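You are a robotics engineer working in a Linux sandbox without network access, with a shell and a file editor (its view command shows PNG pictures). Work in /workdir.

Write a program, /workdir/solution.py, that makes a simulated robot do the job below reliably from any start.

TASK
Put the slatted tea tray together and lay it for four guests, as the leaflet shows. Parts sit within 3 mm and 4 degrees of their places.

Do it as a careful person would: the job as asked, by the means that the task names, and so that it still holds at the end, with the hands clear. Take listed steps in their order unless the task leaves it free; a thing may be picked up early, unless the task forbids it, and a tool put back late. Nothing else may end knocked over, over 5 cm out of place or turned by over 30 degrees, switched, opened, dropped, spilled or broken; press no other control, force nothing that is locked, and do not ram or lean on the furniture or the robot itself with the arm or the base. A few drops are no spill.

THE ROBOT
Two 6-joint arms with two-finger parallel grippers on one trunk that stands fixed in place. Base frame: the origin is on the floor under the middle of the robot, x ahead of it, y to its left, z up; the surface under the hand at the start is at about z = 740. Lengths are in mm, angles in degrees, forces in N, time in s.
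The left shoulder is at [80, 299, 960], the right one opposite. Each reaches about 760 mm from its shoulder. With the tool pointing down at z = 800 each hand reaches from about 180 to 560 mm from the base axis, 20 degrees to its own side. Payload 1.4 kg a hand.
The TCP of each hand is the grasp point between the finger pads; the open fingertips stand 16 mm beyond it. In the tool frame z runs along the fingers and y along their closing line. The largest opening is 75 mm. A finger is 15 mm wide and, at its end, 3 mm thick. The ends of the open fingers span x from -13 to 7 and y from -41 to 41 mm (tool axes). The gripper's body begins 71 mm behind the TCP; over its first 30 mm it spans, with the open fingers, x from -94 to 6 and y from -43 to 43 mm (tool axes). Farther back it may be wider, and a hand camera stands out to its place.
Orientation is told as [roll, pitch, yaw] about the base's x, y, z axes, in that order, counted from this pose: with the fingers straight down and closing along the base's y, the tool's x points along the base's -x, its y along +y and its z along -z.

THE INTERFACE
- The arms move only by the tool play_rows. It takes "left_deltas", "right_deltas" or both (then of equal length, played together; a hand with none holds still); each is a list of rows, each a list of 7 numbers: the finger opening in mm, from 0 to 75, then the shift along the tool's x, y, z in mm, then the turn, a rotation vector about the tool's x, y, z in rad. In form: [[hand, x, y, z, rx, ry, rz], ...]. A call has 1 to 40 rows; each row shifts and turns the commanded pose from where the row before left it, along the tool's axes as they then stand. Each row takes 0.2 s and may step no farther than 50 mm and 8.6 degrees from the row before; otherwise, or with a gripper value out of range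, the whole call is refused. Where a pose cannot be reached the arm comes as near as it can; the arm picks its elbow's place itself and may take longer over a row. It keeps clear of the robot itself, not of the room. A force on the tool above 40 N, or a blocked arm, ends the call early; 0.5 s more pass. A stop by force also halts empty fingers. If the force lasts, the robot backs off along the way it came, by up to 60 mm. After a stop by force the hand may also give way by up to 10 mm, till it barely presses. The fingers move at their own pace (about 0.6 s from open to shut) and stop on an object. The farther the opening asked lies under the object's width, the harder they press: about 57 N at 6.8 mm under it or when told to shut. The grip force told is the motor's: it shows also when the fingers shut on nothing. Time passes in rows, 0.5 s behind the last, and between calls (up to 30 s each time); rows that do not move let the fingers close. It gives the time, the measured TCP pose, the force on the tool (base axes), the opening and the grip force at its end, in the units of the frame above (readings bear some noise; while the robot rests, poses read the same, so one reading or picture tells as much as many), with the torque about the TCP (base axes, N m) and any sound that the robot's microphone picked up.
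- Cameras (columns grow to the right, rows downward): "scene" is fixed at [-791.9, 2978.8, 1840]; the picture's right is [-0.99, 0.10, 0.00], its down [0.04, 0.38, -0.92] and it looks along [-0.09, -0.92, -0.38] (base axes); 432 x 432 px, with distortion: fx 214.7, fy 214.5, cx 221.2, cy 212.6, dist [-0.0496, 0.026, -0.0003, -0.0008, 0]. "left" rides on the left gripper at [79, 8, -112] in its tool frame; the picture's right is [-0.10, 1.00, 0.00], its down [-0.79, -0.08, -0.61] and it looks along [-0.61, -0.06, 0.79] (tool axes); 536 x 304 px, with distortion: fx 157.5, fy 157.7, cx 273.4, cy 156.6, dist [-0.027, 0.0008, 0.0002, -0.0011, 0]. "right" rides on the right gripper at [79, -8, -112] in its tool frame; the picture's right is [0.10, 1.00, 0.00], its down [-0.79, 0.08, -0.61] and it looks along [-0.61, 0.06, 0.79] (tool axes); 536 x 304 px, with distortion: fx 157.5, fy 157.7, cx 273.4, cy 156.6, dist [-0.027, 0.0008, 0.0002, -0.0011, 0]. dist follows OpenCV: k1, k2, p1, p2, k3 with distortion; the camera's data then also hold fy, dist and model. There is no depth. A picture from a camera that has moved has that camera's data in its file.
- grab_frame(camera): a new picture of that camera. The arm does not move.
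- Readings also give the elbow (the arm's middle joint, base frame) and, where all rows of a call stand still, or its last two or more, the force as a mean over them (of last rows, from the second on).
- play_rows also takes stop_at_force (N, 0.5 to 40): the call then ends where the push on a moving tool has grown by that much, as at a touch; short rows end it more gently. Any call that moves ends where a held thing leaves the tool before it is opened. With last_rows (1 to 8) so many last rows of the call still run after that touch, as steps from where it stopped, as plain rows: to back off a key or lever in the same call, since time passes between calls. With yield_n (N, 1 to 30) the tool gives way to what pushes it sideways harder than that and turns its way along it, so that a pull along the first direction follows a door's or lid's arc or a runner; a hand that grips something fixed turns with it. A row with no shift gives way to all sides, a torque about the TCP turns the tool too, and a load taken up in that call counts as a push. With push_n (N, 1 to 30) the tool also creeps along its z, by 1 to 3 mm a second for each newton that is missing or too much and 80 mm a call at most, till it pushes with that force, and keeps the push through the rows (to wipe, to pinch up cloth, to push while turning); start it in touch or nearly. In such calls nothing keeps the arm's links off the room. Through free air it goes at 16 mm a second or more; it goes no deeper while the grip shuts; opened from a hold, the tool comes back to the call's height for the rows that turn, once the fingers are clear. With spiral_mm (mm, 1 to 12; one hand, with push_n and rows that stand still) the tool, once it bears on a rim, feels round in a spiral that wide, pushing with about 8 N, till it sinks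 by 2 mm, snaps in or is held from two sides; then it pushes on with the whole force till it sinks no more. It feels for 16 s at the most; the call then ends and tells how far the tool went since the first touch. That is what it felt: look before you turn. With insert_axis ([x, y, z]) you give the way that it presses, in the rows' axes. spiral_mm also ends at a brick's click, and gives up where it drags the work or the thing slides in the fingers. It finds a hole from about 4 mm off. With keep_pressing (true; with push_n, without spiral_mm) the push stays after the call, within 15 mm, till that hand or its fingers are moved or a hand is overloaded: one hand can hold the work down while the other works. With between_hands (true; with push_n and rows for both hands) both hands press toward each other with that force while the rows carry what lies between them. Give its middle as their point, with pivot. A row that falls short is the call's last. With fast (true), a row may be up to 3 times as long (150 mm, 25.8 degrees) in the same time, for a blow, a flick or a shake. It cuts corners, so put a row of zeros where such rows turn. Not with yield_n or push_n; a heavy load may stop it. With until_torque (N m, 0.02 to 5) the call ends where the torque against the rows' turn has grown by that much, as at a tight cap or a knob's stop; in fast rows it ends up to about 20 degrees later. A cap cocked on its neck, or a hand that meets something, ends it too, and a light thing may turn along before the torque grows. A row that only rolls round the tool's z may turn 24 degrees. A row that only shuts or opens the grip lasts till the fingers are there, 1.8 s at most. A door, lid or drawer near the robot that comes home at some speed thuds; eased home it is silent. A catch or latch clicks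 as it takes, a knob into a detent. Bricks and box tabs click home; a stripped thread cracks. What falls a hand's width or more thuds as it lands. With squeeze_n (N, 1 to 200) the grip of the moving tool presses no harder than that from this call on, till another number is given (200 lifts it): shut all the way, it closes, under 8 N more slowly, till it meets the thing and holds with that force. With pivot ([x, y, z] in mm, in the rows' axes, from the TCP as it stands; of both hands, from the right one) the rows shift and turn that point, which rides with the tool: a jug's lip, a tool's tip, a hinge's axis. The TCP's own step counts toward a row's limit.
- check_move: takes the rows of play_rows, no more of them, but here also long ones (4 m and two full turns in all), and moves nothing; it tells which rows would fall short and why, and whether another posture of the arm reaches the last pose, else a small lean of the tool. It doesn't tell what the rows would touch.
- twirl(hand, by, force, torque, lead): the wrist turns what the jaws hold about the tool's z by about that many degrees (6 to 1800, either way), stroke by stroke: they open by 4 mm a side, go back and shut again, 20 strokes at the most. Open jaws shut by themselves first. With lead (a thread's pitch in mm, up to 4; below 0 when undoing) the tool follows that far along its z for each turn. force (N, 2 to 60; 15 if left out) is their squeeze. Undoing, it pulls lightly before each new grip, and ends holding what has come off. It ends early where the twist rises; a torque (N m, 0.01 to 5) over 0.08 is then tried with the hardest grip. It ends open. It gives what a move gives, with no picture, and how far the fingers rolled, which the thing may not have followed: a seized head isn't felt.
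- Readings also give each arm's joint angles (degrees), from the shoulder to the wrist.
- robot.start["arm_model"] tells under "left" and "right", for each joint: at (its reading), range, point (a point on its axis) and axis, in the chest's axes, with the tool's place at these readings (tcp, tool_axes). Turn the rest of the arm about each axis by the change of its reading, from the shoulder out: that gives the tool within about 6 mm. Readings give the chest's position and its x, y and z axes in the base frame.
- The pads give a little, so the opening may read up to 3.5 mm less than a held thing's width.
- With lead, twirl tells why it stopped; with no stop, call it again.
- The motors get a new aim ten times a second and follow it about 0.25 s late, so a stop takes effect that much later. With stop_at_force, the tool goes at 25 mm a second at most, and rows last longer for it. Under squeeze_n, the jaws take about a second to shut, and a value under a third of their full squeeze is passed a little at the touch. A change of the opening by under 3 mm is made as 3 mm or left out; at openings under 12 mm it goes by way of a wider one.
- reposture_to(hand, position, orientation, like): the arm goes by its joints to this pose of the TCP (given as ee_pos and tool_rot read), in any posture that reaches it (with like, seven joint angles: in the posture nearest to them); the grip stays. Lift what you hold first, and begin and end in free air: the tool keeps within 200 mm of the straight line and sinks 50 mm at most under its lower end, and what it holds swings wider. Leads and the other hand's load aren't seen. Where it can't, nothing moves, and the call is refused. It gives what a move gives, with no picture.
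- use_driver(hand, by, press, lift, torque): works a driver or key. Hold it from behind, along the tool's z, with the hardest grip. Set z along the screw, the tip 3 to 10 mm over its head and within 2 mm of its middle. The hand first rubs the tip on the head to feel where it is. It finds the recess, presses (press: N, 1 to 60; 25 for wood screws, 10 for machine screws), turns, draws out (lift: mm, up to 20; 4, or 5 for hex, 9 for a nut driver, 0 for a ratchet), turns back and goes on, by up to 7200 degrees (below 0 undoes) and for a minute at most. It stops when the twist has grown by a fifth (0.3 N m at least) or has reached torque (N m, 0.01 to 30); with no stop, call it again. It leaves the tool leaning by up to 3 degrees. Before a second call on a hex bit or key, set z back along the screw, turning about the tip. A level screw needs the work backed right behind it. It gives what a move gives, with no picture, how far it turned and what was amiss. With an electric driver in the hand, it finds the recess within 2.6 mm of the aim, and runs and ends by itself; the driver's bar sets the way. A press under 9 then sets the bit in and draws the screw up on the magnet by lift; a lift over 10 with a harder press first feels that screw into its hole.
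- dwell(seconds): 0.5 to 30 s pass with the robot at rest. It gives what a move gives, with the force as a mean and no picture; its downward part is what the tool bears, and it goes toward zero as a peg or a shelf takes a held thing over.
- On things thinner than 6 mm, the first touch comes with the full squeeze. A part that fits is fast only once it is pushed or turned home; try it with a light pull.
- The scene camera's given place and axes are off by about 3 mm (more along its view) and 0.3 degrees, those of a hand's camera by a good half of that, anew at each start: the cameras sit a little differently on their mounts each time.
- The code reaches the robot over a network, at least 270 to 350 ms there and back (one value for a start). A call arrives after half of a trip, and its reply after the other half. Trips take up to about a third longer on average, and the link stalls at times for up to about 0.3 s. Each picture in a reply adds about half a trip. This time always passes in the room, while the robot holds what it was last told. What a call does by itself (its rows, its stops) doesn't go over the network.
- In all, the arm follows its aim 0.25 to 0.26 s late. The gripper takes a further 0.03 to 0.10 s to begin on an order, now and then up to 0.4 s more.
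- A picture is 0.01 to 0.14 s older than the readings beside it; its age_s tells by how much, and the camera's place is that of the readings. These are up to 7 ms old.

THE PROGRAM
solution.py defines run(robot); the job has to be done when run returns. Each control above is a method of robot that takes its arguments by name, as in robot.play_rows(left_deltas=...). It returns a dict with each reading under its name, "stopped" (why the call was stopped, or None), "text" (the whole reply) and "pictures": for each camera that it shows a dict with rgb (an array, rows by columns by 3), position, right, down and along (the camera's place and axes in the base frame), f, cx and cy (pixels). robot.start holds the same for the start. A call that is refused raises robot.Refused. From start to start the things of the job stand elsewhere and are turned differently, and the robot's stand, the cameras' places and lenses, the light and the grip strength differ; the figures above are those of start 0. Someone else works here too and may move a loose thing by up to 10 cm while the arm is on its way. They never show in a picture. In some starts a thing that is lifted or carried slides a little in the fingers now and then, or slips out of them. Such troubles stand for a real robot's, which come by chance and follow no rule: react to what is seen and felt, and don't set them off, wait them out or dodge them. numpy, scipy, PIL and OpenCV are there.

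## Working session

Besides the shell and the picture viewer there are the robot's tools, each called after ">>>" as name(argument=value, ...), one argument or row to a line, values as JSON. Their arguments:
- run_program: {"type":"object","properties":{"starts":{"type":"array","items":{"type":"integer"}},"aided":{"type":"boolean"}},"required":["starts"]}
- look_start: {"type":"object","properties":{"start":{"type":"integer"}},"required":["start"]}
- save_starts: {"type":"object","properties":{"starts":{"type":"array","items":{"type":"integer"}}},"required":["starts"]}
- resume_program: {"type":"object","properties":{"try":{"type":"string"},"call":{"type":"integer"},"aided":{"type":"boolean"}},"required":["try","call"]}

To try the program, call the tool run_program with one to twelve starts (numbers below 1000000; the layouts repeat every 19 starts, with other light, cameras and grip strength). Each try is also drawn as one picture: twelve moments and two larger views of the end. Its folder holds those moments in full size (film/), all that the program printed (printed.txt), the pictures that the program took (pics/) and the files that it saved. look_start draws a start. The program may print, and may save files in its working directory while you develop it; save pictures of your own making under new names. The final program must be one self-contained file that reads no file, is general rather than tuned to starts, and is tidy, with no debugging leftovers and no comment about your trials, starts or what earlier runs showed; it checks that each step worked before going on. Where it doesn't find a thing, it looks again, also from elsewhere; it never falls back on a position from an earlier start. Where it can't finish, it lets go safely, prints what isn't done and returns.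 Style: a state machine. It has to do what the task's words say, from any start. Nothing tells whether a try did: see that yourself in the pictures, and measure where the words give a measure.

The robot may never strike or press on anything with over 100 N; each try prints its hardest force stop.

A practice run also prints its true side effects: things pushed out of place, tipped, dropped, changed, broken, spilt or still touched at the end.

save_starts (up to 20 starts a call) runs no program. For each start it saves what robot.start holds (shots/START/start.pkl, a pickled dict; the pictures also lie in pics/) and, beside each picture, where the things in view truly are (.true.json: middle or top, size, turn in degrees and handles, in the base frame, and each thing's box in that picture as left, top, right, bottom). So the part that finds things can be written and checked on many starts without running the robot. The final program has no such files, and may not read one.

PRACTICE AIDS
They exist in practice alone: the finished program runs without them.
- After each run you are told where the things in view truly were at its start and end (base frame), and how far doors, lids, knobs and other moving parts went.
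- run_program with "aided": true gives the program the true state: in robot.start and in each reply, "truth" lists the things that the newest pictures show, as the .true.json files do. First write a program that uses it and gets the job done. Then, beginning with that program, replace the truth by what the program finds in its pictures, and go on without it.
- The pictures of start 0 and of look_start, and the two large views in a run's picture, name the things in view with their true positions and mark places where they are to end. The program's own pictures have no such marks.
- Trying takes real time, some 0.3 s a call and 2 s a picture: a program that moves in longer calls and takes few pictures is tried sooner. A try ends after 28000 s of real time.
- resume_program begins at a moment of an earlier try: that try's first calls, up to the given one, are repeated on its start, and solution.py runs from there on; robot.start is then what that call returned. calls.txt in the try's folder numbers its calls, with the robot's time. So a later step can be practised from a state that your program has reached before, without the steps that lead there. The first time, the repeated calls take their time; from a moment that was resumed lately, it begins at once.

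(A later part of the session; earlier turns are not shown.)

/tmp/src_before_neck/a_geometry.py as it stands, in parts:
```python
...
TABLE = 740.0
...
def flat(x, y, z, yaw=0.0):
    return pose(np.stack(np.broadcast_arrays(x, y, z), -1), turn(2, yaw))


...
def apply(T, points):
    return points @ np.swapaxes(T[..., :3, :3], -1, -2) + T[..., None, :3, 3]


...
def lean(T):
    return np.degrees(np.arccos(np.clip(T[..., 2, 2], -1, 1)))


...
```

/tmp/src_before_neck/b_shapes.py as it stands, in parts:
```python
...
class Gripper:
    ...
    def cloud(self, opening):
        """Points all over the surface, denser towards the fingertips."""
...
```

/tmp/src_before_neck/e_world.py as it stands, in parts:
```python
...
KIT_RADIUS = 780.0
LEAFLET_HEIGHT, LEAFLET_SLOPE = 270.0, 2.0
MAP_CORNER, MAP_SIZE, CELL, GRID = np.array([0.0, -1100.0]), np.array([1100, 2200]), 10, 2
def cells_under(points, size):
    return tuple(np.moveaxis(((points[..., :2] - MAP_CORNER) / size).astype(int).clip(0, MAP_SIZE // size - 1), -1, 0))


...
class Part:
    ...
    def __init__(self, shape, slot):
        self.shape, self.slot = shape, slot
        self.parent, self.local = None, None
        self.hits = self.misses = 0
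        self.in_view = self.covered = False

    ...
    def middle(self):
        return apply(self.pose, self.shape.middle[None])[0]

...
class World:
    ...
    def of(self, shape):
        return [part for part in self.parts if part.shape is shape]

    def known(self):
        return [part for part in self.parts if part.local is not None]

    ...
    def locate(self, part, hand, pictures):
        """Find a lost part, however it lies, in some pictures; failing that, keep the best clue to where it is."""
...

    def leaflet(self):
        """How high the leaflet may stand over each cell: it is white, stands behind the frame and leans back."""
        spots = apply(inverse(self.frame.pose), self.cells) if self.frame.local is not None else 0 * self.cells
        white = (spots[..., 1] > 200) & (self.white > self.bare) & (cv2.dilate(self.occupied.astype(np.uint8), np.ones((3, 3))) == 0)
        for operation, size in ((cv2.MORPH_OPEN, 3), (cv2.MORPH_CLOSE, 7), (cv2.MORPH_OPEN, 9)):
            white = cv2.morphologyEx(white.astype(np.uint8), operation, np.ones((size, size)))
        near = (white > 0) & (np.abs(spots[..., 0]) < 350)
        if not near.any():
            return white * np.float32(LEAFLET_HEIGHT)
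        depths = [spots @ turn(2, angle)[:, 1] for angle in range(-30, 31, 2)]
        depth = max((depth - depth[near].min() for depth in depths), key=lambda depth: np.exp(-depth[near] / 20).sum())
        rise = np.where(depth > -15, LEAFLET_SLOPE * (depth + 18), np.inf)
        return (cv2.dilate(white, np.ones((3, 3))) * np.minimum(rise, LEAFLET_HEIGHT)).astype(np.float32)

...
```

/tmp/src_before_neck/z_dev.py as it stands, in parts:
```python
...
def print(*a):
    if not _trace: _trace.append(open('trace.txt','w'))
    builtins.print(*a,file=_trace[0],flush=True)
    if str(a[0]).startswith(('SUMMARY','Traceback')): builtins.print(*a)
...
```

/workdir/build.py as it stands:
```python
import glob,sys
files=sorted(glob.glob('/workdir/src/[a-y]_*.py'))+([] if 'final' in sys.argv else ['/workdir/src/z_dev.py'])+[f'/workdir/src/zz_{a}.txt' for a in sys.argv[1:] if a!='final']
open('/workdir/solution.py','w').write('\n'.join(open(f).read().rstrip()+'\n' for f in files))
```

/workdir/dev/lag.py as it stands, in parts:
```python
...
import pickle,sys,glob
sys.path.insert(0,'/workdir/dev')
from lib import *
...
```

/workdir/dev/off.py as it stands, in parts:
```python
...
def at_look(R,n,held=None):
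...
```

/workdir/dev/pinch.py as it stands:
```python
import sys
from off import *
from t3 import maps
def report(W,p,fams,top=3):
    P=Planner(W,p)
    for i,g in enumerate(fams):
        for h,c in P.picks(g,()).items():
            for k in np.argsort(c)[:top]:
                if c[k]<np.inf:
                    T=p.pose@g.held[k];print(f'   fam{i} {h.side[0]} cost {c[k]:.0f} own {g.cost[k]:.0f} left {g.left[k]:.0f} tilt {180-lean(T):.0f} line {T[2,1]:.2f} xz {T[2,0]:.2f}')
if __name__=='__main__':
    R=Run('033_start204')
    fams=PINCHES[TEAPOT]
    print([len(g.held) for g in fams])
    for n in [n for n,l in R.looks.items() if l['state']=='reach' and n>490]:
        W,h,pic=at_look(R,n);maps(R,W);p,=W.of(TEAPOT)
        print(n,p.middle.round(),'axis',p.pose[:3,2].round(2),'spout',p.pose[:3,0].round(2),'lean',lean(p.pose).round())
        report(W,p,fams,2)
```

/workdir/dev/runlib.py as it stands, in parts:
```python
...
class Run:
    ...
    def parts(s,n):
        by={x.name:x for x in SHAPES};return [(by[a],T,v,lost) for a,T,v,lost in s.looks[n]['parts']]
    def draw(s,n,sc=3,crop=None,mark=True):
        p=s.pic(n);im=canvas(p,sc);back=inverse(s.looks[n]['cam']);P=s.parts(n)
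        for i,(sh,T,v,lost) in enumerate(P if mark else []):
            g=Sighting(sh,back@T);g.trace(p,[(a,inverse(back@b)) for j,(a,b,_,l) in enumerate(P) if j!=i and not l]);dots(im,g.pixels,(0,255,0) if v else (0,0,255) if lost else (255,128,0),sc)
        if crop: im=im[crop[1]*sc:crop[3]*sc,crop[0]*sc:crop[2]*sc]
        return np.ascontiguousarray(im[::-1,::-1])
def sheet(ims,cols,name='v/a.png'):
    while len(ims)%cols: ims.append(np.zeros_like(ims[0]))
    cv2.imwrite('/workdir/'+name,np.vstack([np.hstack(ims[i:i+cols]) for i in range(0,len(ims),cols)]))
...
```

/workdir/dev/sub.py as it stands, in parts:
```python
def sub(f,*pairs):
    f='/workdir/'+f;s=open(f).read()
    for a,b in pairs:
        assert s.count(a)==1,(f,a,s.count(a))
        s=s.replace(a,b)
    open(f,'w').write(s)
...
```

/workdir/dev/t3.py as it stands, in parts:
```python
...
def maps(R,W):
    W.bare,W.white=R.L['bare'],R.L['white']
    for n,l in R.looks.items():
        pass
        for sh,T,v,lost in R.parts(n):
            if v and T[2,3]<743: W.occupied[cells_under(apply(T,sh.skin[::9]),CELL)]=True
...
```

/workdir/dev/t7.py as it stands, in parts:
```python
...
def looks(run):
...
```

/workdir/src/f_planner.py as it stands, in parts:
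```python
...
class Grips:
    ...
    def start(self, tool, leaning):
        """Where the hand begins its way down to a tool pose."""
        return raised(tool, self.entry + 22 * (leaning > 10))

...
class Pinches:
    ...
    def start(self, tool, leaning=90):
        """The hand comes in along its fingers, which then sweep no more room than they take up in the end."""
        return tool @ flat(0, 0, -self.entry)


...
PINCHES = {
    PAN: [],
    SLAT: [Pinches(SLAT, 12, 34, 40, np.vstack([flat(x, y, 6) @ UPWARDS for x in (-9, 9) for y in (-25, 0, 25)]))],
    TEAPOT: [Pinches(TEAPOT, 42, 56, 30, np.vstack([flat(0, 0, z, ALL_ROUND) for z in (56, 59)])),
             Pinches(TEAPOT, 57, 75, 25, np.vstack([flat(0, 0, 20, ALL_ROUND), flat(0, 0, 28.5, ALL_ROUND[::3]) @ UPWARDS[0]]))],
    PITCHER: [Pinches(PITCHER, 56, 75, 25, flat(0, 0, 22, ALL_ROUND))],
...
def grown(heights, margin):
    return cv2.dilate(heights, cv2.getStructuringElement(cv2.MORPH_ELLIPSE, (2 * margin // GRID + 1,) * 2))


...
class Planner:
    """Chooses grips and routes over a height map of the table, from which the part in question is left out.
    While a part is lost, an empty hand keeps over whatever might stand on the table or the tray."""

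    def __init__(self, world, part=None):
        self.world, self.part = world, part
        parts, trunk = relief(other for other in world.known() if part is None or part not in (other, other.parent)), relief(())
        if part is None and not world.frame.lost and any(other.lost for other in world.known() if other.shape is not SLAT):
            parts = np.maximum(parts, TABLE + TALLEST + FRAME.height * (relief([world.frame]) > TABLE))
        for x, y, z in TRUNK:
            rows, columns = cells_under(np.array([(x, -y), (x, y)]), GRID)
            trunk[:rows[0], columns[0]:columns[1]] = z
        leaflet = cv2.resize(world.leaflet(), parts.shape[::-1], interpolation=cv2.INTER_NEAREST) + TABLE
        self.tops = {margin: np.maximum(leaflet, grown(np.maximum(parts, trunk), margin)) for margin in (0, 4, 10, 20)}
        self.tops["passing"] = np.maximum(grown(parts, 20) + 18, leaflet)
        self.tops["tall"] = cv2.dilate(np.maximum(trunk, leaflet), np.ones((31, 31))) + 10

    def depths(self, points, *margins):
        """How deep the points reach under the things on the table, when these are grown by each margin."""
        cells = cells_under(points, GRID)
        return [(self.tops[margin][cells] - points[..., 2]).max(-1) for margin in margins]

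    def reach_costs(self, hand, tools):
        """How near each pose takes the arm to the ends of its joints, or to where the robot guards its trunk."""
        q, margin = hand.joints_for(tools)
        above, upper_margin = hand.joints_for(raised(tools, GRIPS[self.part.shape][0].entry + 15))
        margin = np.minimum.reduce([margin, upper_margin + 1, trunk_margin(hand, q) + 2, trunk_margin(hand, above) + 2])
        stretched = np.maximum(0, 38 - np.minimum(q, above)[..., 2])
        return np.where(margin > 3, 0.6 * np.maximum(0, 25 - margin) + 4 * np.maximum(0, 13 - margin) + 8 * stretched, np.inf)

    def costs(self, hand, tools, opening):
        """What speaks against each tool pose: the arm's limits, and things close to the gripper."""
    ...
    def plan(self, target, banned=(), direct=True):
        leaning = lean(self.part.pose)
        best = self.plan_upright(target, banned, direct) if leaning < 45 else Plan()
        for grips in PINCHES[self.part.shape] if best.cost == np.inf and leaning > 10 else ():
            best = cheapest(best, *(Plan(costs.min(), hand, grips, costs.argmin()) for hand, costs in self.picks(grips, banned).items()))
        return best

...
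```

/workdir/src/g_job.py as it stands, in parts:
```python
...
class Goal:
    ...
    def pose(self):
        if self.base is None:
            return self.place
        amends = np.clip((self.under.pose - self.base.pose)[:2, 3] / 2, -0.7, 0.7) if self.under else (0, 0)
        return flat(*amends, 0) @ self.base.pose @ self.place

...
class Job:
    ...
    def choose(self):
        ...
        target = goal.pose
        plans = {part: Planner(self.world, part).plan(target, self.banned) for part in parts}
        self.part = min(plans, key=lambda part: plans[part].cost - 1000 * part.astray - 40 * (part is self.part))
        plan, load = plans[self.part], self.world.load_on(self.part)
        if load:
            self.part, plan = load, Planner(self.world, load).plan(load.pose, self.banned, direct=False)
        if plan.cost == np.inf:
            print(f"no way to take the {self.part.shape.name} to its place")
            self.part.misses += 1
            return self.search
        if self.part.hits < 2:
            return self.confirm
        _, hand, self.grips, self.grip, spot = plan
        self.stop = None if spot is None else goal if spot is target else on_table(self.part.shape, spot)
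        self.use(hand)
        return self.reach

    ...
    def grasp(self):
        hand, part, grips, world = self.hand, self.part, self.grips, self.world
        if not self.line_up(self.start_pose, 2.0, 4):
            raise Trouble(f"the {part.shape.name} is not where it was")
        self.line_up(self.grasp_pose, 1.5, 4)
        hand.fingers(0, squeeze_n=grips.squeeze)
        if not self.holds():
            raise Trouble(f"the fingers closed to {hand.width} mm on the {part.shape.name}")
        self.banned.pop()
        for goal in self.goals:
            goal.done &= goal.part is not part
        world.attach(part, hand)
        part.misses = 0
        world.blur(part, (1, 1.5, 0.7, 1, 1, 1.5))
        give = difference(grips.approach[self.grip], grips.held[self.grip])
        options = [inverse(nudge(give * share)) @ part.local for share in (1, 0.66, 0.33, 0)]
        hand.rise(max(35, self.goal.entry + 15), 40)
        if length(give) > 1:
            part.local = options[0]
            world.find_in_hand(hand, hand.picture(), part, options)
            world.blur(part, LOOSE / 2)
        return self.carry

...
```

>>> run_program(
  starts=[220,221,222,223,224,225,226,227],
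  aided=true,
)

```text
start 220: the program ran to its end; ended at 241 s after 113 calls; force stops 0; side effects: none; picture: runs/035_start220/film.png
truly, at the start (base frame, mm): drip pan middle [361.0, -9.0, 752.0], turned 1.0 degrees; slat middle [233.0, -534.0, 746.0], turned -1.0 degrees; slat middle [299.0, -519.0, 746.0], turned 2.0 degrees; slat middle [359.0, -507.0, 746.0], turned -5.0 degrees; slat middle [414.0, -531.0, 746.0], turned -1.0 degrees; slat middle [470.0, -535.0, 746.0], turned 5.0 degrees; slat middle [544.0, -501.0, 746.0], turned -4.0 degrees; clay teapot middle [456.0, 217.0, 768.0], turned -73.0 degrees; clay teapot lid middle [298.0, 162.0, 754.0], turned -74.0 degrees; tea pitcher middle [401.0, -684.0, 773.0], turned 139.0 degrees; tea sieve middle [302.0, -736.0, 753.0], turned -25.0 degrees; tasting cup middle [529.0, -97.0, 756.0], turned 149.0 degrees; tasting cup middle [473.0, -281.0, 756.0], turned 136.0 degrees; tasting cup middle [517.0, -362.0, 756.0], turned -6.0 degrees; tea tray frame middle [320.0, -250.0, 764.0], turned -90.0 degrees
truly, at the end (base frame, mm): drip pan middle [361.0, -9.0, 752.0], turned 1.0 degrees; slat middle [233.0, -534.0, 746.0], turned -1.0 degrees; slat middle [299.0, -519.0, 746.0], turned 2.0 degrees; slat middle [359.0, -507.0, 746.0], turned -5.0 degrees; slat middle [414.0, -531.0, 746.0], turned -1.0 degrees; slat middle [470.0, -535.0, 746.0], turned 5.0 degrees; slat middle [544.0, -501.0, 746.0], turned -4.0 degrees; clay teapot middle [545.0, 163.0, 768.0], turned 162.0 degrees; tea pitcher middle [401.0, -684.0, 773.0], turned 139.0 degrees; tea sieve middle [302.0, -736.0, 753.0], turned -25.0 degrees; tasting cup middle [529.0, -97.0, 756.0], turned 149.0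 degrees; tasting cup middle [517.0, -206.0, 756.0], turned -90.0 degrees; tasting cup middle [473.0, -281.0, 756.0], turned 136.0 degrees; tasting cup middle [252.0, -677.0, 756.0], turned -103.0 degrees; tea tray frame middle [320.0, -250.0, 764.0], turned -90.0 degrees
SUMMARY teapot leans [] now 0
SUMMARY cup 1 leans [61] now 0
SUMMARY troubles 2 states 24 [('teapot', 0), ('cup 1', 0)] undone []

start 221: the program ran to its end; ended at 184 s after 90 calls; force stops 0; side effects: none; picture: runs/035_start221/film.png
truly, at the start (base frame, mm): drip pan middle [322.0, 605.0, 752.0], turned -3.0 degrees; slat middle [223.0, 81.0, 746.0], turned -2.0 degrees; slat middle [289.0, 61.0, 746.0], turned -5.0 degrees; slat middle [359.0, 77.0, 746.0], turned -6.0 degrees; slat middle [416.0, 115.0, 746.0], turned -2.0 degrees; slat middle [475.0, 91.0, 746.0], turned 1.0 degrees; slat middle [621.0, 97.0, 746.0], turned -77.0 degrees; clay teapot middle [407.0, 774.0, 768.0], turned 155.0 degrees; clay teapot lid middle [300.0, 735.0, 754.0], turned -104.0 degrees; tea pitcher middle [342.0, -135.0, 773.0], turned 150.0 degrees; tea sieve middle [599.0, -5.0, 753.0], turned 88.0 degrees; tasting cup middle [551.0, 534.0, 756.0], turned 33.0 degrees; tasting cup middle [464.0, 448.0, 756.0], turned -72.0 degrees; tasting cup middle [475.0, 298.0, 756.0], turned 150.0 degrees; tasting cup middle [555.0, 272.0, 756.0], turned -16.0 degrees; tea tray frame middle [320.0, 350.0, 764.0], turned -90.0 degrees
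truly, at the end (base frame, mm): drip pan middle [322.0, 605.0, 752.0], turned -3.0 degrees; slat middle [416.0, 115.0, 746.0], turned -2.0 degrees; slat middle [475.0, 91.0, 746.0], turned 1.0 degrees; slat middle [621.0, 97.0, 746.0], turned -77.0 degrees; clay teapot middle [505.0, 649.0, 768.0], turned -17.0 degrees; tea sieve middle [599.0, -5.0, 753.0], turned 88.0 degrees; tasting cup middle [551.0, 534.0, 756.0], turned 33.0 degrees; tasting cup middle [464.0, 448.0, 756.0], turned -72.0 degrees; tasting cup middle [573.0, 144.0, 756.0], turned 2.0 degrees; tasting cup middle [555.0, 272.0, 756.0], turned -16.0 degrees; tea tray frame middle [320.0, 350.0, 764.0], turned -90.0 degrees; jasmine middle [375.0, -690.0, 758.0], turned -65.0 degrees; oolong middle [305.0, -775.0, 758.0], turned -90.0 degrees; tea brick middle [455.0, -785.0, 751.0], turned -15.0 degrees
SUMMARY teapot leans [] now 0
SUMMARY cup 1 leans [] now 0
SUMMARY troubles 2 states 15 [('teapot', 0), ('cup 1', 0)] undone []

start 222: the program ran to its end; ended at 295 s after 145 calls; force stops 0; side effects: none; picture: runs/035_start222/film.png
truly, at the start (base frame, mm): drip pan middle [328.0, 12.0, 752.0], turned -3.0 degrees; slat middle [220.0, -518.0, 746.0], turned -6.0 degrees; slat middle [288.0, -524.0, 746.0], turned -4.0 degrees; slat middle [348.0, -491.0, 746.0], turned -2.0 degrees; slat middle [409.0, -482.0, 746.0], turned 9.0 degrees; slat middle [492.0, -503.0, 746.0], turned -10.0 degrees; slat middle [602.0, -597.0, 746.0], turned 5.0 degrees; clay teapot middle [505.0, 196.0, 768.0], turned -100.0 degrees; clay teapot lid middle [242.0, 150.0, 754.0], turned 149.0 degrees; tea pitcher middle [392.0, -652.0, 773.0], turned -101.0 degrees; tea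 sieve middle [343.0, -745.0, 753.0], turned -56.0 degrees; tasting cup middle [491.0, -167.0, 756.0], turned -80.0 degrees; tasting cup middle [540.0, -31.0, 756.0], turned -86.0 degrees; tasting cup middle [505.0, -373.0, 756.0], turned -15.0 degrees; tea tray frame middle [320.0, -250.0, 764.0], turned -90.0 degrees
truly, at the end (base frame, mm): drip pan middle [328.0, 12.0, 752.0], turned -3.0 degrees; slat middle [220.0, -518.0, 746.0], turned -6.0 degrees; slat middle [288.0, -524.0, 746.0], turned -4.0 degrees; slat middle [348.0, -491.0, 746.0], turned -2.0 degrees; slat middle [409.0, -482.0, 746.0], turned 9.0 degrees; slat middle [492.0, -503.0, 746.0], turned -10.0 degrees; slat middle [602.0, -597.0, 746.0], turned 5.0 degrees; clay teapot middle [423.0, 279.0, 768.0], turned 1.0 degrees; clay teapot lid middle [242.0, 150.0, 754.0], turned 149.0 degrees; tea pitcher middle [392.0, -652.0, 773.0], turned -101.0 degrees; tea sieve middle [343.0, -745.0, 753.0], turned -56.0 degrees; tasting cup middle [491.0, -167.0, 756.0], turned -80.0 degrees; tasting cup middle [540.0, -31.0, 756.0], turned -86.0 degrees; tasting cup middle [603.0, -318.0, 756.0], turned -73.0 degrees; tasting cup middle [483.0, -260.0, 756.0], turned 31.0 degrees; tea tray frame middle [320.0, -250.0, 764.0], turned -90.0 degrees
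SUMMARY teapot leans [95, 72] now 0
SUMMARY cup 1 leans [] now 0
SUMMARY troubles 2 states 32 [('teapot', 0), ('cup 1', 0)] undone []

start 223: the program ran to its end; ended at 291 s after 143 calls; force stops 0; side effects: none; picture: runs/035_start223/film.png
truly, at the start (base frame, mm): drip pan middle [387.0, 640.0, 752.0], turned 6.0 degrees; slat middle [262.0, 65.0, 746.0], turned -1.0 degrees; slat middle [347.0, 84.0, 746.0], turned 7.0 degrees; slat middle [407.0, 71.0, 746.0], turned 2.0 degrees; slat middle [457.0, 74.0, 746.0], turned 1.0 degrees; slat middle [590.0, 176.0, 746.0], turned 4.0 degrees; slat middle [672.0, 21.0, 746.0], turned 65.0 degrees; clay teapot middle [318.0, 802.0, 768.0], turned -173.0 degrees; clay teapot lid middle [579.0, 779.0, 754.0], turned 101.0 degrees; tea pitcher middle [509.0, -69.0, 773.0], turned -110.0 degrees; tea sieve middle [355.0, -92.0, 753.0], turned -160.0 degrees; tasting cup middle [532.0, 453.0, 756.0], turned -165.0 degrees; tasting cup middle [570.0, 564.0, 756.0], turned -4.0 degrees; tasting cup middle [524.0, 339.0, 756.0], turned 107.0 degrees; tasting cup middle [510.0, 200.0, 756.0], turned 7.0 degrees; tea tray frame middle [370.0, 350.0, 764.0], turned -90.0 degrees
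truly, at the end (base frame, mm): drip pan middle [387.0, 640.0, 752.0], turned 6.0 degrees; slat middle [672.0, 21.0, 746.0], turned 65.0 degrees; clay teapot middle [364.0, 808.0, 768.0], turned -61.0 degrees; tea pitcher middle [509.0, -69.0, 773.0], turned -110.0 degrees; tasting cup middle [673.0, 156.0, 756.0], turned 138.0 degrees; tea tray frame middle [370.0, 350.0, 764.0], turned -90.0 degrees; jasmine middle [425.0, -690.0, 758.0], turned -65.0 degrees; oolong middle [355.0, -775.0, 758.0], turned -90.0 degrees
SUMMARY teapot leans [] now 0
SUMMARY cup 1 leans [59, 60, 60] now 0
SUMMARY troubles 3 states 34 [('teapot', 0), ('cup 1', 0)] undone []

start 224: the program ran to its end; ended at 279 s after 135 calls; force stops 0; side effects: none; picture: runs/035_start224/film.png
truly, at the start (base frame, mm): drip pan middle [373.0, 626.0, 752.0], turned -3.0 degrees; slat middle [286.0, 114.0, 746.0], turned 8.0 degrees; slat middle [352.0, 89.0, 746.0], turned 0.0 degrees; slat middle [412.0, 102.0, 746.0], turned -3.0 degrees; slat middle [470.0, 107.0, 746.0], turned 5.0 degrees; slat middle [526.0, 82.0, 746.0], turned 3.0 degrees; slat middle [662.0, 7.0, 746.0], turned -128.0 degrees; clay teapot middle [376.0, 779.0, 768.0], turned -42.0 degrees; clay teapot lid middle [633.0, 619.0, 754.0], turned 2.0 degrees; tea pitcher middle [503.0, -83.0, 773.0], turned 50.0 degrees; tea sieve middle [305.0, -74.0, 753.0], turned -69.0 degrees; tasting cup middle [578.0, 542.0, 756.0], turned -98.0 degrees; tasting cup middle [502.0, 392.0, 756.0], turned -90.0 degrees; tasting cup middle [587.0, 470.0, 756.0], turned 4.0 degrees; tasting cup middle [578.0, 384.0, 756.0], turned 115.0 degrees; tea tray frame middle [370.0, 350.0, 764.0], turned -90.0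 degrees
truly, at the end (base frame, mm): drip pan middle [373.0, 626.0, 752.0], turned -3.0 degrees; slat middle [470.0, 107.0, 746.0], turned 5.0 degrees; slat middle [526.0, 82.0, 746.0], turned 3.0 degrees; slat middle [662.0, 7.0, 746.0], turned -128.0 degrees; clay teapot middle [333.0, 748.0, 768.0], turned 120.0 degrees; clay teapot lid middle [633.0, 619.0, 754.0], turned 2.0 degrees; tea pitcher middle [503.0, -83.0, 773.0], turned 50.0 degrees; tasting cup middle [578.0, 542.0, 756.0], turned -98.0 degrees; tasting cup middle [502.0, 392.0, 756.0], turned -90.0 degrees; tasting cup middle [587.0, 470.0, 756.0], turned 4.0 degrees; tasting cup middle [610.0, 284.0, 761.0], turned 41.0 degrees; tea tray frame middle [370.0, 350.0, 764.0], turned -90.0 degrees; jasmine middle [425.0, -690.0, 758.0], turned -65.0 degrees; oolong middle [355.0, -775.0, 758.0], turned -90.0 degrees
SUMMARY teapot leans [] now 0
SUMMARY cup 1 leans [] now 0
SUMMARY troubles 2 states 41 [('teapot', 0), ('cup 1', 0)] undone []

start 225: the program ran to its end; ended at 173 s after 78 calls; force stops 0; side effects: none; picture: runs/035_start225/film.png
truly, at the start (base frame, mm): drip pan middle [337.0, 627.0, 752.0], turned -7.0 degrees; slat middle [228.0, 112.0, 746.0], turned -3.0 degrees; slat middle [294.0, 61.0, 746.0], turned 2.0 degrees; slat middle [355.0, 107.0, 746.0], turned 3.0 degrees; slat middle [410.0, 99.0, 746.0], turned -4.0 degrees; slat middle [471.0, 72.0, 746.0], turned -1.0 degrees; slat middle [532.0, 169.0, 746.0], turned 177.0 degrees; clay teapot middle [359.0, 851.0, 768.0], turned -50.0 degrees; clay teapot lid middle [188.0, 767.0, 754.0], turned -11.0 degrees; tea pitcher middle [310.0, -147.0, 773.0], turned 0.0 degrees; tea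 sieve middle [405.0, -98.0, 753.0], turned 130.0 degrees; tasting cup middle [475.0, 479.0, 756.0], turned -73.0 degrees; tasting cup middle [545.0, 401.0, 756.0], turned -13.0 degrees; tasting cup middle [526.0, 314.0, 756.0], turned 112.0 degrees; tasting cup middle [629.0, 109.0, 756.0], turned 33.0 degrees; tea tray frame middle [320.0, 350.0, 764.0], turned -90.0 degrees
truly, at the end (base frame, mm): drip pan middle [337.0, 627.0, 752.0], turned -7.0 degrees; clay teapot middle [373.0, 803.0, 768.0], turned 16.0 degrees; clay teapot lid middle [188.0, 767.0, 754.0], turned -11.0 degrees; tea pitcher middle [310.0, -147.0, 773.0], turned 0.0 degrees; tasting cup middle [475.0, 479.0, 756.0], turned -73.0 degrees; tasting cup middle [545.0, 401.0, 756.0], turned -13.0 degrees; tasting cup middle [555.0, 457.0, 756.0], turned -34.0 degrees; tea tray frame middle [320.0, 350.0, 764.0], turned -90.0 degrees; jasmine middle [375.0, -690.0, 758.0], turned -65.0 degrees; oolong middle [305.0, -775.0, 758.0], turned -90.0 degrees; tea brick middle [455.0, -785.0, 751.0], turned -15.0 degrees
SUMMARY teapot leans [] now 0
SUMMARY cup 1 leans [] now 0
SUMMARY troubles 2 states 15 [('teapot', 0), ('cup 1', 0)] undone []

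start 226: the program ran to its end; ended at 203 s after 98 calls; force stops 0; side effects: none; picture: runs/035_start226/film.png
truly, at the start (base frame, mm): drip pan middle [328.0, 581.0, 752.0], turned -3.0 degrees; slat middle [216.0, 45.0, 746.0], turned 3.0 degrees; slat middle [289.0, 88.0, 746.0], turned 178.0 degrees; slat middle [360.0, 77.0, 746.0], turned -3.0 degrees; slat middle [415.0, 99.0, 746.0], turned 0.0 degrees; slat middle [470.0, 87.0, 746.0], turned 5.0 degrees; slat middle [692.0, 61.0, 746.0], turned -153.0 degrees; clay teapot middle [436.0, 765.0, 768.0], turned -37.0 degrees; clay teapot lid middle [299.0, 806.0, 754.0], turned -168.0 degrees; tea pitcher middle [511.0, -106.0, 773.0], turned -67.0 degrees; tea sieve middle [292.0, -172.0, 753.0], turned -107.0 degrees; tasting cup middle [521.0, 572.0, 756.0], turned 141.0 degrees; tasting cup middle [530.0, 467.0, 756.0], turned 114.0 degrees; tasting cup middle [453.0, 448.0, 756.0], turned -110.0 degrees; tasting cup middle [470.0, 284.0, 756.0], turned -88.0 degrees; tea tray frame middle [320.0, 350.0, 764.0], turned -90.0 degrees
truly, at the end (base frame, mm): drip pan middle [328.0, 581.0, 752.0], turned -3.0 degrees; clay teapot middle [296.0, 727.0, 768.0], turned 142.0 degrees; clay teapot lid middle [299.0, 806.0, 754.0], turned -168.0 degrees; tea pitcher middle [511.0, -106.0, 773.0], turned -67.0 degrees; tasting cup middle [444.0, 714.0, 756.0], turned 155.0 degrees; tasting cup middle [530.0, 467.0, 756.0], turned 114.0 degrees; tea tray frame middle [320.0, 350.0, 764.0], turned -90.0 degrees; jasmine middle [375.0, -690.0, 758.0], turned -65.0 degrees; oolong middle [305.0, -775.0, 758.0], turned -90.0 degrees; tea brick middle [455.0, -785.0, 751.0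], turned -15.0 degrees
SUMMARY teapot leans [] now 0
SUMMARY cup 1 leans [] now 0
SUMMARY troubles 2 states 17 [('teapot', 0), ('cup 1', 0)] undone []

start 227: the program ran to its end; ended at 271 s after 144 calls; force stops 0; side effects: none; picture: runs/035_start227/film.png
truly, at the start (base frame, mm): drip pan middle [438.0, 601.0, 752.0], turned 178.0 degrees; slat middle [316.0, 18.0, 746.0], turned 4.0 degrees; slat middle [387.0, 71.0, 746.0], turned -2.0 degrees; slat middle [451.0, 67.0, 746.0], turned 12.0 degrees; slat middle [521.0, 86.0, 746.0], turned -1.0 degrees; slat middle [601.0, 156.0, 746.0], turned -2.0 degrees; slat middle [681.0, 2.0, 746.0], turned -20.0 degrees; clay teapot middle [432.0, 872.0, 768.0], turned 176.0 degrees; clay teapot lid middle [401.0, 767.0, 754.0], turned 119.0 degrees; tea pitcher middle [373.0, -137.0, 773.0], turned -28.0 degrees; tea sieve middle [495.0, -146.0, 753.0], turned -13.0 degrees; tasting cup middle [671.0, 670.0, 756.0], turned -177.0 degrees; tasting cup middle [571.0, 397.0, 756.0], turned -86.0 degrees; tasting cup middle [555.0, 290.0, 756.0], turned 78.0 degrees; tasting cup middle [573.0, 472.0, 756.0], turned 21.0 degrees; tea tray frame middle [420.0, 350.0, 764.0], turned -90.0 degrees
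truly, at the end (base frame, mm): drip pan middle [438.0, 601.0, 752.0], turned 178.0 degrees; slat middle [521.0, 86.0, 746.0], turned -1.0 degrees; slat middle [601.0, 156.0, 746.0], turned -2.0 degrees; slat middle [681.0, 2.0, 746.0], turned -20.0 degrees; clay teapot middle [315.0, 719.0, 768.0], turned -122.0 degrees; clay teapot lid middle [395.0, 766.0, 754.0], turned 127.0 degrees; tea sieve middle [495.0, -146.0, 753.0], turned -13.0 degrees; tasting cup middle [671.0, 670.0, 756.0], turned -177.0 degrees; tasting cup middle [683.0, 527.0, 756.0], turned -55.0 degrees; tasting cup middle [555.0, 290.0, 756.0], turned 78.0 degrees; tasting cup middle [573.0, 472.0, 756.0], turned 21.0 degrees; tea tray frame middle [420.0, 350.0, 764.0], turned -90.0 degrees; jasmine middle [475.0, -690.0, 758.0], turned -65.0 degrees; oolong middle [405.0, -775.0, 758.0], turned -90.0 degrees
SUMMARY teapot leans [92] now 0
SUMMARY cup 1 leans [] now 0
SUMMARY troubles 2 states 27 [('teapot', 0), ('cup 1', 0)] undone []
```

```bash
cd /workdir && grep -H DROP runs/035*/trace.txt | cut -c6-; sed -n 303,325p src/e_world.py; awk '/DROP cup/{f=1} f' runs/035_start224/trace.txt | cut -c1-190 | head -60
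```

```text
035_start220/trace.txt:   DROP teapot from [512.8 166.4 797.6] lean 90
035_start220/trace.txt:   DROP cup 1 from [ 544.8 -285.5  765.7] lean 70
035_start221/trace.txt:   DROP teapot from [514.4 644.8 769.2] lean 59
035_start221/trace.txt:   DROP cup 1 from [575.5 135.2 765.8] lean 70
035_start222/trace.txt:   DROP teapot from [392.8 225.1 798.9] lean 90
035_start222/trace.txt:   DROP cup 1 from [ 604.1 -315.4  765.4] lean 70
035_start223/trace.txt:   DROP teapot from [335.  823.4 788.8] lean 80
035_start223/trace.txt:   DROP cup 1 from [693.2 165.3 764.9] lean 79
035_start224/trace.txt:   DROP teapot from [334.2 763.1 764.2] lean 59
035_start224/trace.txt:   DROP cup 1 from [544.8 345.2 766.1] lean 70
035_start225/trace.txt:   DROP teapot from [363.2 794.7 786.3] lean 79
035_start225/trace.txt:   DROP cup 1 from [544.1 465.2 765.6] lean 70
035_start226/trace.txt:   DROP teapot from [273.3 732.4 788.5] lean 89
035_start226/trace.txt:   DROP cup 1 from [454.4 704.  769.5] lean 80
035_start227/trace.txt:   DROP teapot from [423.9 766.2 774.2] lean 80
035_start227/trace.txt:   DROP cup 1 from [637.4 557.6 771.4] lean 70

    def check_heading(self, hand, picture, part):
        """From close by, make sure of which way a lip or a spout points."""
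        if part.shape.period == 360 and part.in_view and part.shape.opens_to(part.sighting.eye):
            turns = flat(0, 0, 0, np.arange(0, 360, 15))
            tries, scores = self.compare(hand, picture, part, inverse(hand.pose) @ part.pose @ turns, (0.7, 0.7, 0.7, 0.7, 0.7, 6))
            best = scores.argmax() if scores.max() > scores[0] + 0.06 else 0
            turned = heading(inverse(part.pose) @ hand.camera @ tries[best].fitted)
            if scores[best] > 1.02 and abs(turned) > 4:
                part.local = part.local @ flat(0, 0, 0, turned)
                self.forget(part, [5], 10)
                self.absorb(hand, [(part, tries[best])])

    def expected(self, hand, picture):
        """For each colour, the pixels that the parts which are not lost account for."""
        masks = {colour: np.zeros_like(picture.blind) for colour in picture.colours}
        for shape, seen in self.scene(hand):
            solid = np.vstack([shape.extremes, shape.surface[:300]])
            for colour, mask in masks.items():
                if colour in (COLOUR[shape.contrast], "wood") or shape is SLAT:
                    picture.paint(mask, apply(seen, solid), int(shape is not SLAT or colour in ("yellow", "wood")))
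        return {colour: cv2.dilate(mask, np.ones((7, 7), np.uint8)) > 0 for colour, mask in masks.items()}

   DROP cup 1 from [544.8 345.2 766.1] lean 70
carry: practice drop
   251s recover 
   257s search 
    126 l see  7  -- ['cup'] 
    128 l see 10F -- ['cup'] 
    130 l see 10F -- ['cup'] 
    132 l see 10F -- ['cup'] 
    134 l see  6F -- ['cup'] 
SUMMARY cup 1 leans [] now 0
   270s finish 
The tray is laid.
SUMMARY troubles 2 states 41 [('teapot', 0), ('cup 1', 0)] undone []
```

```bash
cd /workdir/dev && cat > /tmp/c224.py <<'E'
import sys;sys.path.insert(0,'/workdir/dev')
from pinch import *
R=Run('035_start224');ns=[126,128,130,132,134]
W,h,pic=at_look(R,ns[-1]);maps(R,W)
p,=[p for p in W.of(CUP) if p.local is not None and p.lost]
pics=[R.pic(n) for n in ns]
for q,n in zip(pics,ns): q.camera=R.looks[n]['cam']
W.locate(p,h,pics);print(p.lost,p.middle,lean(p.pose),p.pose[:3,2],[t for t in R.looks[130]['truth'] if 'cup' in t['name']])
report(W,p,PINCHES[CUP])
print(Planner(W,p).plan(W.frame.pose@flat(0,-47,48))[:1])
ims=[R.draw(n,2) for n in ns[:4]];sheet(ims,2,'v/b.png')
E
python3 /tmp/c224.py
```

```text
False [600.2  306.   762.21] 59.58591029906515 [ 0.45 -0.74  0.51] [{'name': 'tasting cup', 'centre': [578.0, 542.0, 756.0], 'size': [48.0, 47.0, 32.0], 'yaw': -98.0, 'tilt': 0, 'foot_top_z': [740.0, 772.0]}, {'name': 'tasting cup', 'centre': [502.0, 392.0, 756.0], 'size': [48.0, 47.0, 32.0], 'yaw': -90.0, 'tilt': 0, 'foot_top_z': [740.0, 772.0]}, {'name': 'tasting cup', 'centre': [587.0, 470.0, 756.0], 'size': [48.0, 47.0, 32.0], 'yaw': 4.0, 'tilt': 0, 'foot_top_z': [740.0, 772.0]}, {'name': 'tasting cup', 'centre': [610.0, 284.0, 761.0], 'size': [48.0, 47.0, 32.0], 'yaw': 41.0, 'tilt': 62, 'foot_top_z': [726.0, 795.0]}]
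(inf,)
```

```bash
cd /workdir/dev && cat >> /tmp/c224.py <<'E'
P=Planner(W,p)
for g in PINCHES[CUP]:
  for hand in W.hands:
    T=p.pose@g.held;cloud=hand.gripper.cloud(g.opening)
    r=P.reach_costs(hand,T)<np.inf;c=P.costs(hand,T,g.opening)<np.inf;rs=P.reach_costs(hand,g.start(T))<np.inf;cs=P.costs(hand,g.start(T),g.opening)<np.inf
    Z=apply(T,cloud)[...,2]-TABLE;tab=(Z[:,cloud[:,2]>-12].min(1)>0)&(Z[:,cloud[:,2]<=-12].min(1)>4)
    print(hand.side,len(T),'table',tab.sum(),'reach',(r&tab).sum(),'free',c.sum(),'start reach',(c&rs).sum(),'start free',(c&cs).sum())
for q in W.known(): print(q.shape.name,q.middle.round(),q.lost)
im=np.clip((P.tops[0]-740)*2,0,255).astype(np.uint8)[150:450,550:900];cv2.imwrite('/workdir/v/a.png',cv2.resize(im[::-1,::-1],None,fx=2,fy=2))
E
python3 /tmp/c224.py
```

```text
False [600.2  306.   762.21] 59.58591029906515 [ 0.45 -0.74  0.51] [{'name': 'tasting cup', 'centre': [578.0, 542.0, 756.0], 'size': [48.0, 47.0, 32.0], 'yaw': -98.0, 'tilt': 0, 'foot_top_z': [740.0, 772.0]}, {'name': 'tasting cup', 'centre': [502.0, 392.0, 756.0], 'size': [48.0, 47.0, 32.0], 'yaw': -90.0, 'tilt': 0, 'foot_top_z': [740.0, 772.0]}, {'name': 'tasting cup', 'centre': [587.0, 470.0, 756.0], 'size': [48.0, 47.0, 32.0], 'yaw': 4.0, 'tilt': 0, 'foot_top_z': [740.0, 772.0]}, {'name': 'tasting cup', 'centre': [610.0, 284.0, 761.0], 'size': [48.0, 47.0, 32.0], 'yaw': 41.0, 'tilt': 62, 'foot_top_z': [726.0, 795.0]}]
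(inf,)
left 1920 table 221 reach 45 free 0 start reach 0 start free 0
right 1920 table 221 reach 0 free 0 start reach 0 start free 0
left 1920 table 150 reach 37 free 0 start reach 0 start free 0
right 1920 table 149 reach 0 free 0 start reach 0 start free 0
frame [360. 365. 764.] False
drip pan [356. 639. 753.] False
slat [349. 104. 746.] False
slat [409. 118. 746.] False
slat [466. 124. 746.] False
slat [523. 101. 746.] False
slat [283. 127. 746.] False
slat [661.  30. 746.] False
teapot [314. 762. 768.] False
pitcher [505. -64. 773.] False
sieve [307. -61. 753.] False
lid [615. 639. 754.] False
cup [563. 561. 756.] False
cup [491. 409. 756.] False
cup [600. 306. 762.] False
cup [574. 490. 756.] False
```

View /workdir/v/b.png

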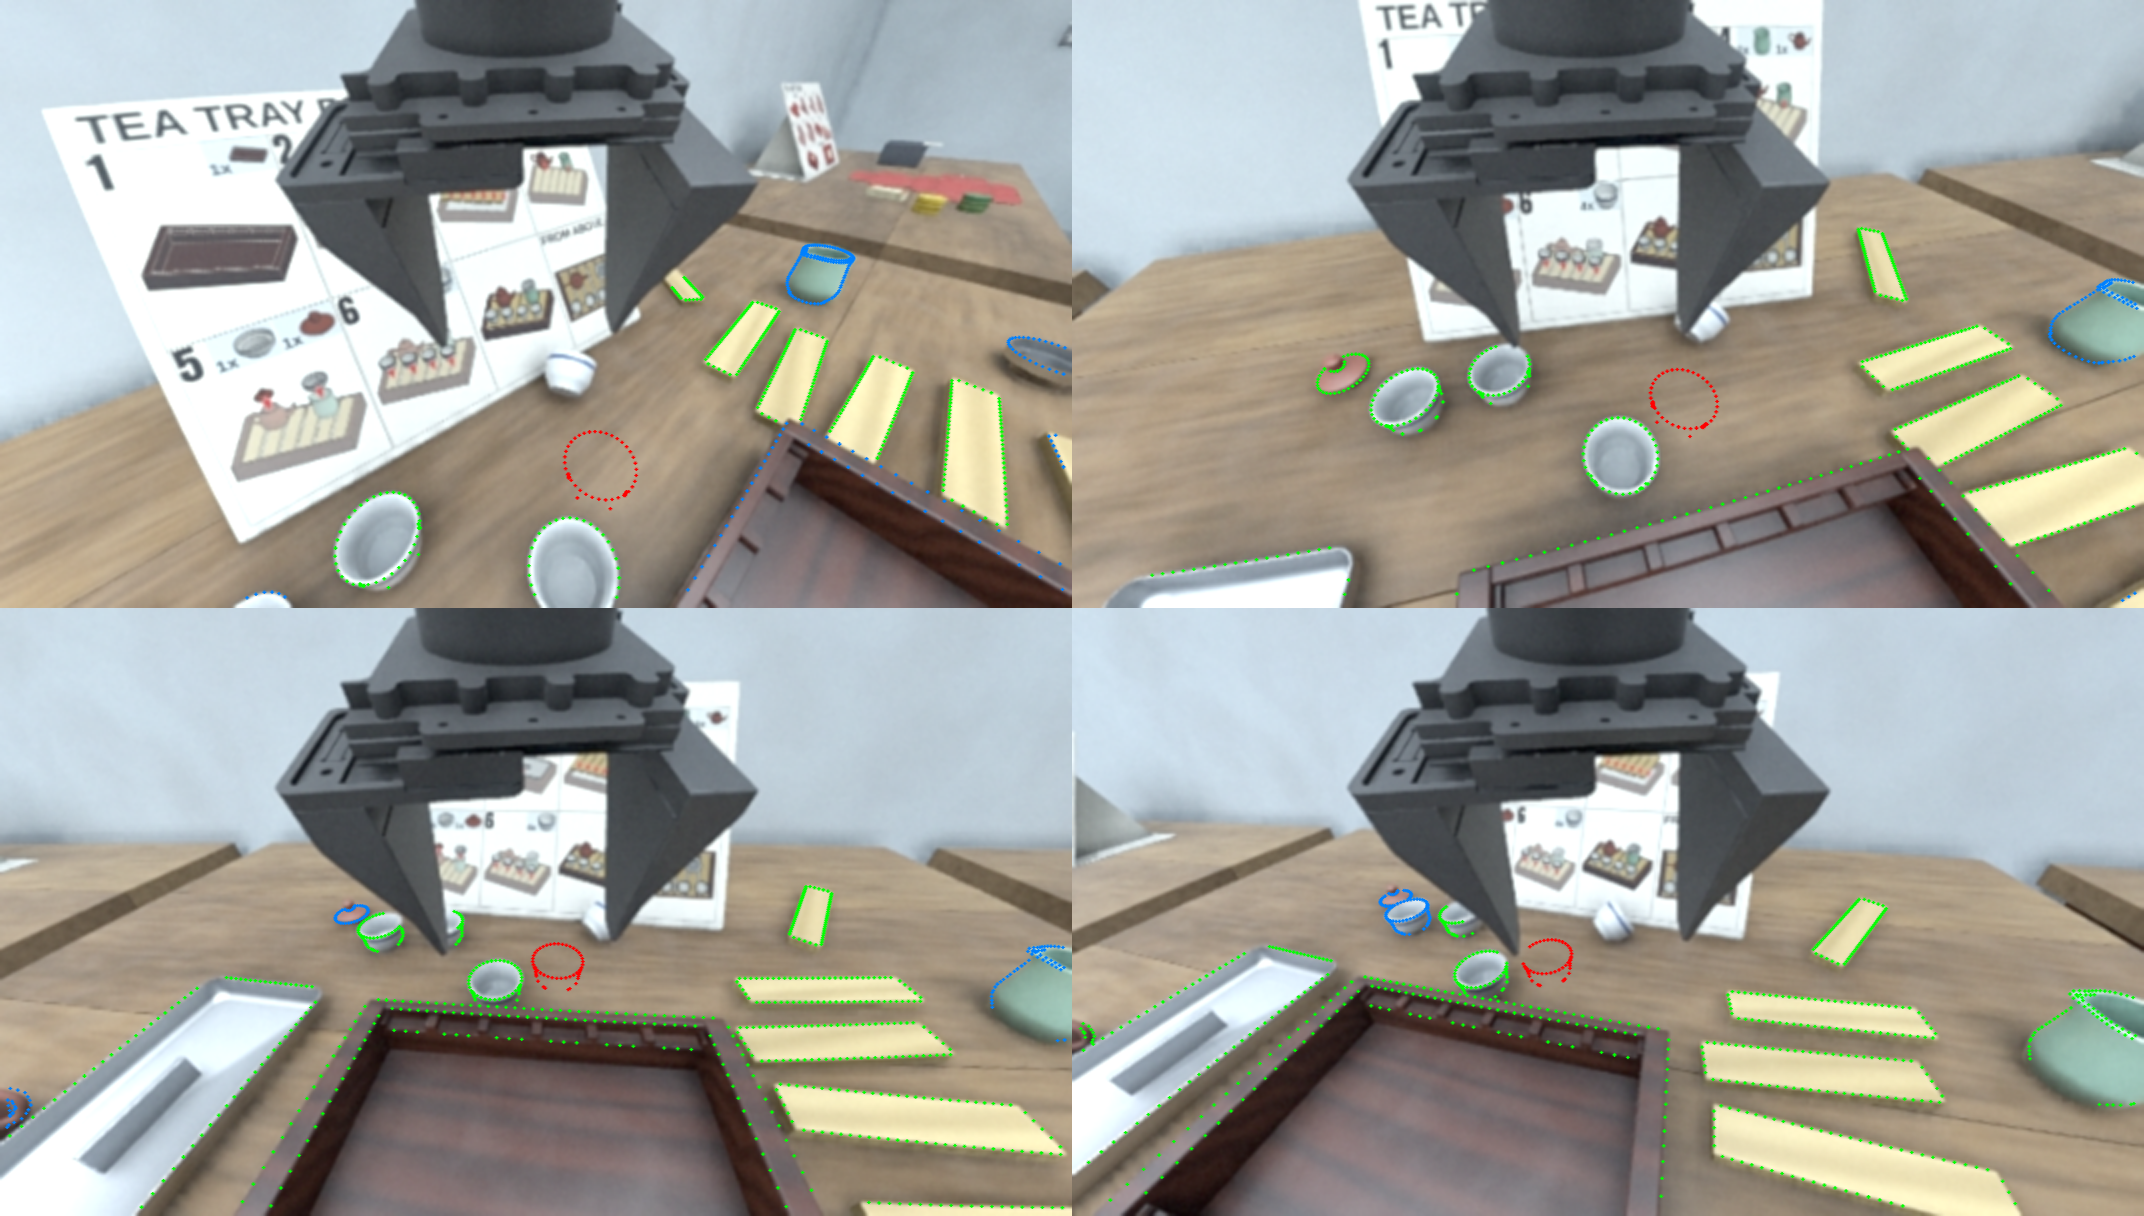

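```bash
cd /workdir/dev && cat >> /tmp/c224.py <<'E'
print(np.c_[np.arange(570,680,10),P.tops[0][cells_under(np.c_[np.arange(570,680,10),np.full(11,306)],GRID)]-740].T)
for g in PINCHES[CUP]:
    hand=W.hands[0];T=p.pose@g.held;cloud=hand.gripper.cloud(g.opening);r=P.reach_costs(hand,T)
    Z=apply(T,cloud)[...,2]-TABLE;tab=(Z[:,cloud[:,2]>-12].min(1)>0)&(Z[:,cloud[:,2]<=-12].min(1)>4);ks=np.flatnonzero(tab&(r<np.inf))
    a=P.depths(apply(T[ks],cloud[cloud[:,2]>-12]),0)[0];b=P.depths(apply(T[ks],cloud[cloud[:,2]<=-12]),10)[0]+4
    for i in np.argsort(np.maximum(a,b))[:6]: k=ks[i];print(f'tips {a[i]:.0f} body {b[i]:.0f} reach {r[k]:.0f} left {g.left[k]:.0f} tilt {180-lean(T[k]):.0f} line {T[k,2,1]:.2f}',T[k,:3,1].round(1))
E
python3 /tmp/c224.py | tail -15
```

```text
cup [574. 490. 756.] False
[[570.   580.   590.   600.   610.   620.   630.   640.   650.   660.   670.  ]
 [  0.     0.     0.     0.    17.62  37.56  57.5   77.44  97.38 117.32 137.26]]
tips 7 body -3 reach 0 left 46 tilt 53 line 0.52 [0.5 0.7 0.5]
tips 8 body -18 reach 0 left 37 tilt 47 line 0.52 [0.5 0.7 0.5]
tips 9 body -21 reach 0 left 28 tilt 41 line 0.52 [0.5 0.7 0.5]
tips 9 body -2 reach 0 left 19 tilt 36 line 0.52 [0.5 0.7 0.5]
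tips 6 body 16 reach 0 left 55 tilt 60 line 0.52 [0.5 0.7 0.5]
tips 19 body -3 reach 0 left 28 tilt 30 line 0.33 [0.7 0.6 0.3]
tips 18 body 11 reach 0 left 55 tilt 53 line 0.33 [0.7 0.6 0.3]
tips 19 body -10 reach 0 left 46 tilt 45 line 0.33 [0.7 0.6 0.3]
tips 20 body -26 reach 0 left 37 tilt 37 line 0.33 [0.7 0.6 0.3]
tips 21 body -4 reach 0 left 28 tilt 30 line 0.33 [0.7 0.6 0.3]
tips 27 body 1 reach 0 left 28 tilt 30 line 0.33 [0.7 0.6 0.3]
tips 22 body 27 reach 0 left 19 tilt 24 line 0.33 [0.7 0.6 0.3]
```

```bash
cd /workdir && cat > /tmp/e.py <<'E'
import sys;sys.path.insert(0,'/workdir/dev')
from sub import *
sub('src/e_world.py',('self.in_view = self.covered = False','self.in_view = self.covered = self.cramped = False'))
sub('src/f_planner.py',
('''    While a part is lost, an empty hand keeps over whatever might stand on the table or the tray."""''',
'''    While a part is lost, an empty hand keeps over whatever might stand on the table or the tray. For a part that is too
    cramped to be taken otherwise, the margins round other things are cut."""'''),
('''        leaflet = cv2.resize(world.leaflet(), parts.shape[::-1], interpolation=cv2.INTER_NEAREST) + TABLE
        self.tops = {margin: np.maximum(leaflet, grown(np.maximum(parts, trunk), margin)) for margin in (0, 4, 10, 20)}
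''','''        cut = int(part is not None and part.cramped)
        leaflet = cv2.resize(world.leaflet(LEAFLET_MARGIN - 12 * cut), parts.shape[::-1], interpolation=cv2.INTER_NEAREST) + TABLE
        self.tops = {margin: np.maximum(leaflet, grown(np.maximum(parts, trunk), margin // (1 + cut))) for margin in (0, 4, 10, 20)}
'''),
('(2 * margin // GRID + 1,) * 2','(2 * (margin // GRID) + 1,) * 2'))
sub('src/e_world.py',('LEAFLET_HEIGHT, LEAFLET_SLOPE = 270.0, 2.0','LEAFLET_HEIGHT, LEAFLET_SLOPE, LEAFLET_MARGIN = 270.0, 2.0, 18.0'),
('def leaflet(self):','def leaflet(self, margin):'),
('rise = np.where(depth > -15, LEAFLET_SLOPE * (depth + 18), np.inf)','rise = np.where(depth > -15, LEAFLET_SLOPE * np.maximum(depth + margin, 0), np.inf)'))
sub('src/g_job.py',
('''            self.part.misses += 1
            return self.search
        if self.part.hits''','''            self.part.misses, self.part.cramped = 1, True
            return self.search
        if self.part.hits'''),
('''        part.misses = 0
        world.blur''','''        part.misses, part.cramped = 0, False
        world.blur'''))
E
python3 /tmp/e.py && python3 build.py && sed -i 's/^P=Planner(W,p)$/p.cramped=True;report(W,p,PINCHES[CUP]);P=Planner(W,p)/' /tmp/c224.py && python3 /tmp/c224.py | grep -E "fam|start"; grep -n "" runs/035_start224/calls.txt | tail -8 | cut -c1-100
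```

```text
   fam0 l cost 123 own 74 left 19 tilt 36 line 0.52 xz -0.27
   fam0 l cost 175 own 143 left 28 tilt 30 line 0.33 xz -0.38
   fam0 l cost 186 own 152 left 37 tilt 37 line 0.33 xz -0.51
   fam1 l cost 175 own 143 left 28 tilt 30 line 0.33 xz -0.38
   fam1 l cost 186 own 152 left 37 tilt 37 line 0.33 xz -0.51
   fam1 l cost 196 own 161 left 46 tilt 45 line 0.33 xz -0.62
left 1920 table 221 reach 45 free 7 start reach 7 start free 7
right 1920 table 221 reach 0 free 0 start reach 0 start free 0
left 1920 table 150 reach 37 free 3 start reach 3 start free 3
right 1920 table 149 reach 0 free 0 start reach 0 start free 0
128:128 262.7 s grab_frame
129:129 265.4 s play_rows
130:130 265.8 s grab_frame
131:131 267.9 s play_rows
132:132 268.2 s grab_frame
133:133 270.5 s play_rows
134:134 270.8 s grab_frame
135:135 278.8 s play_rows
```

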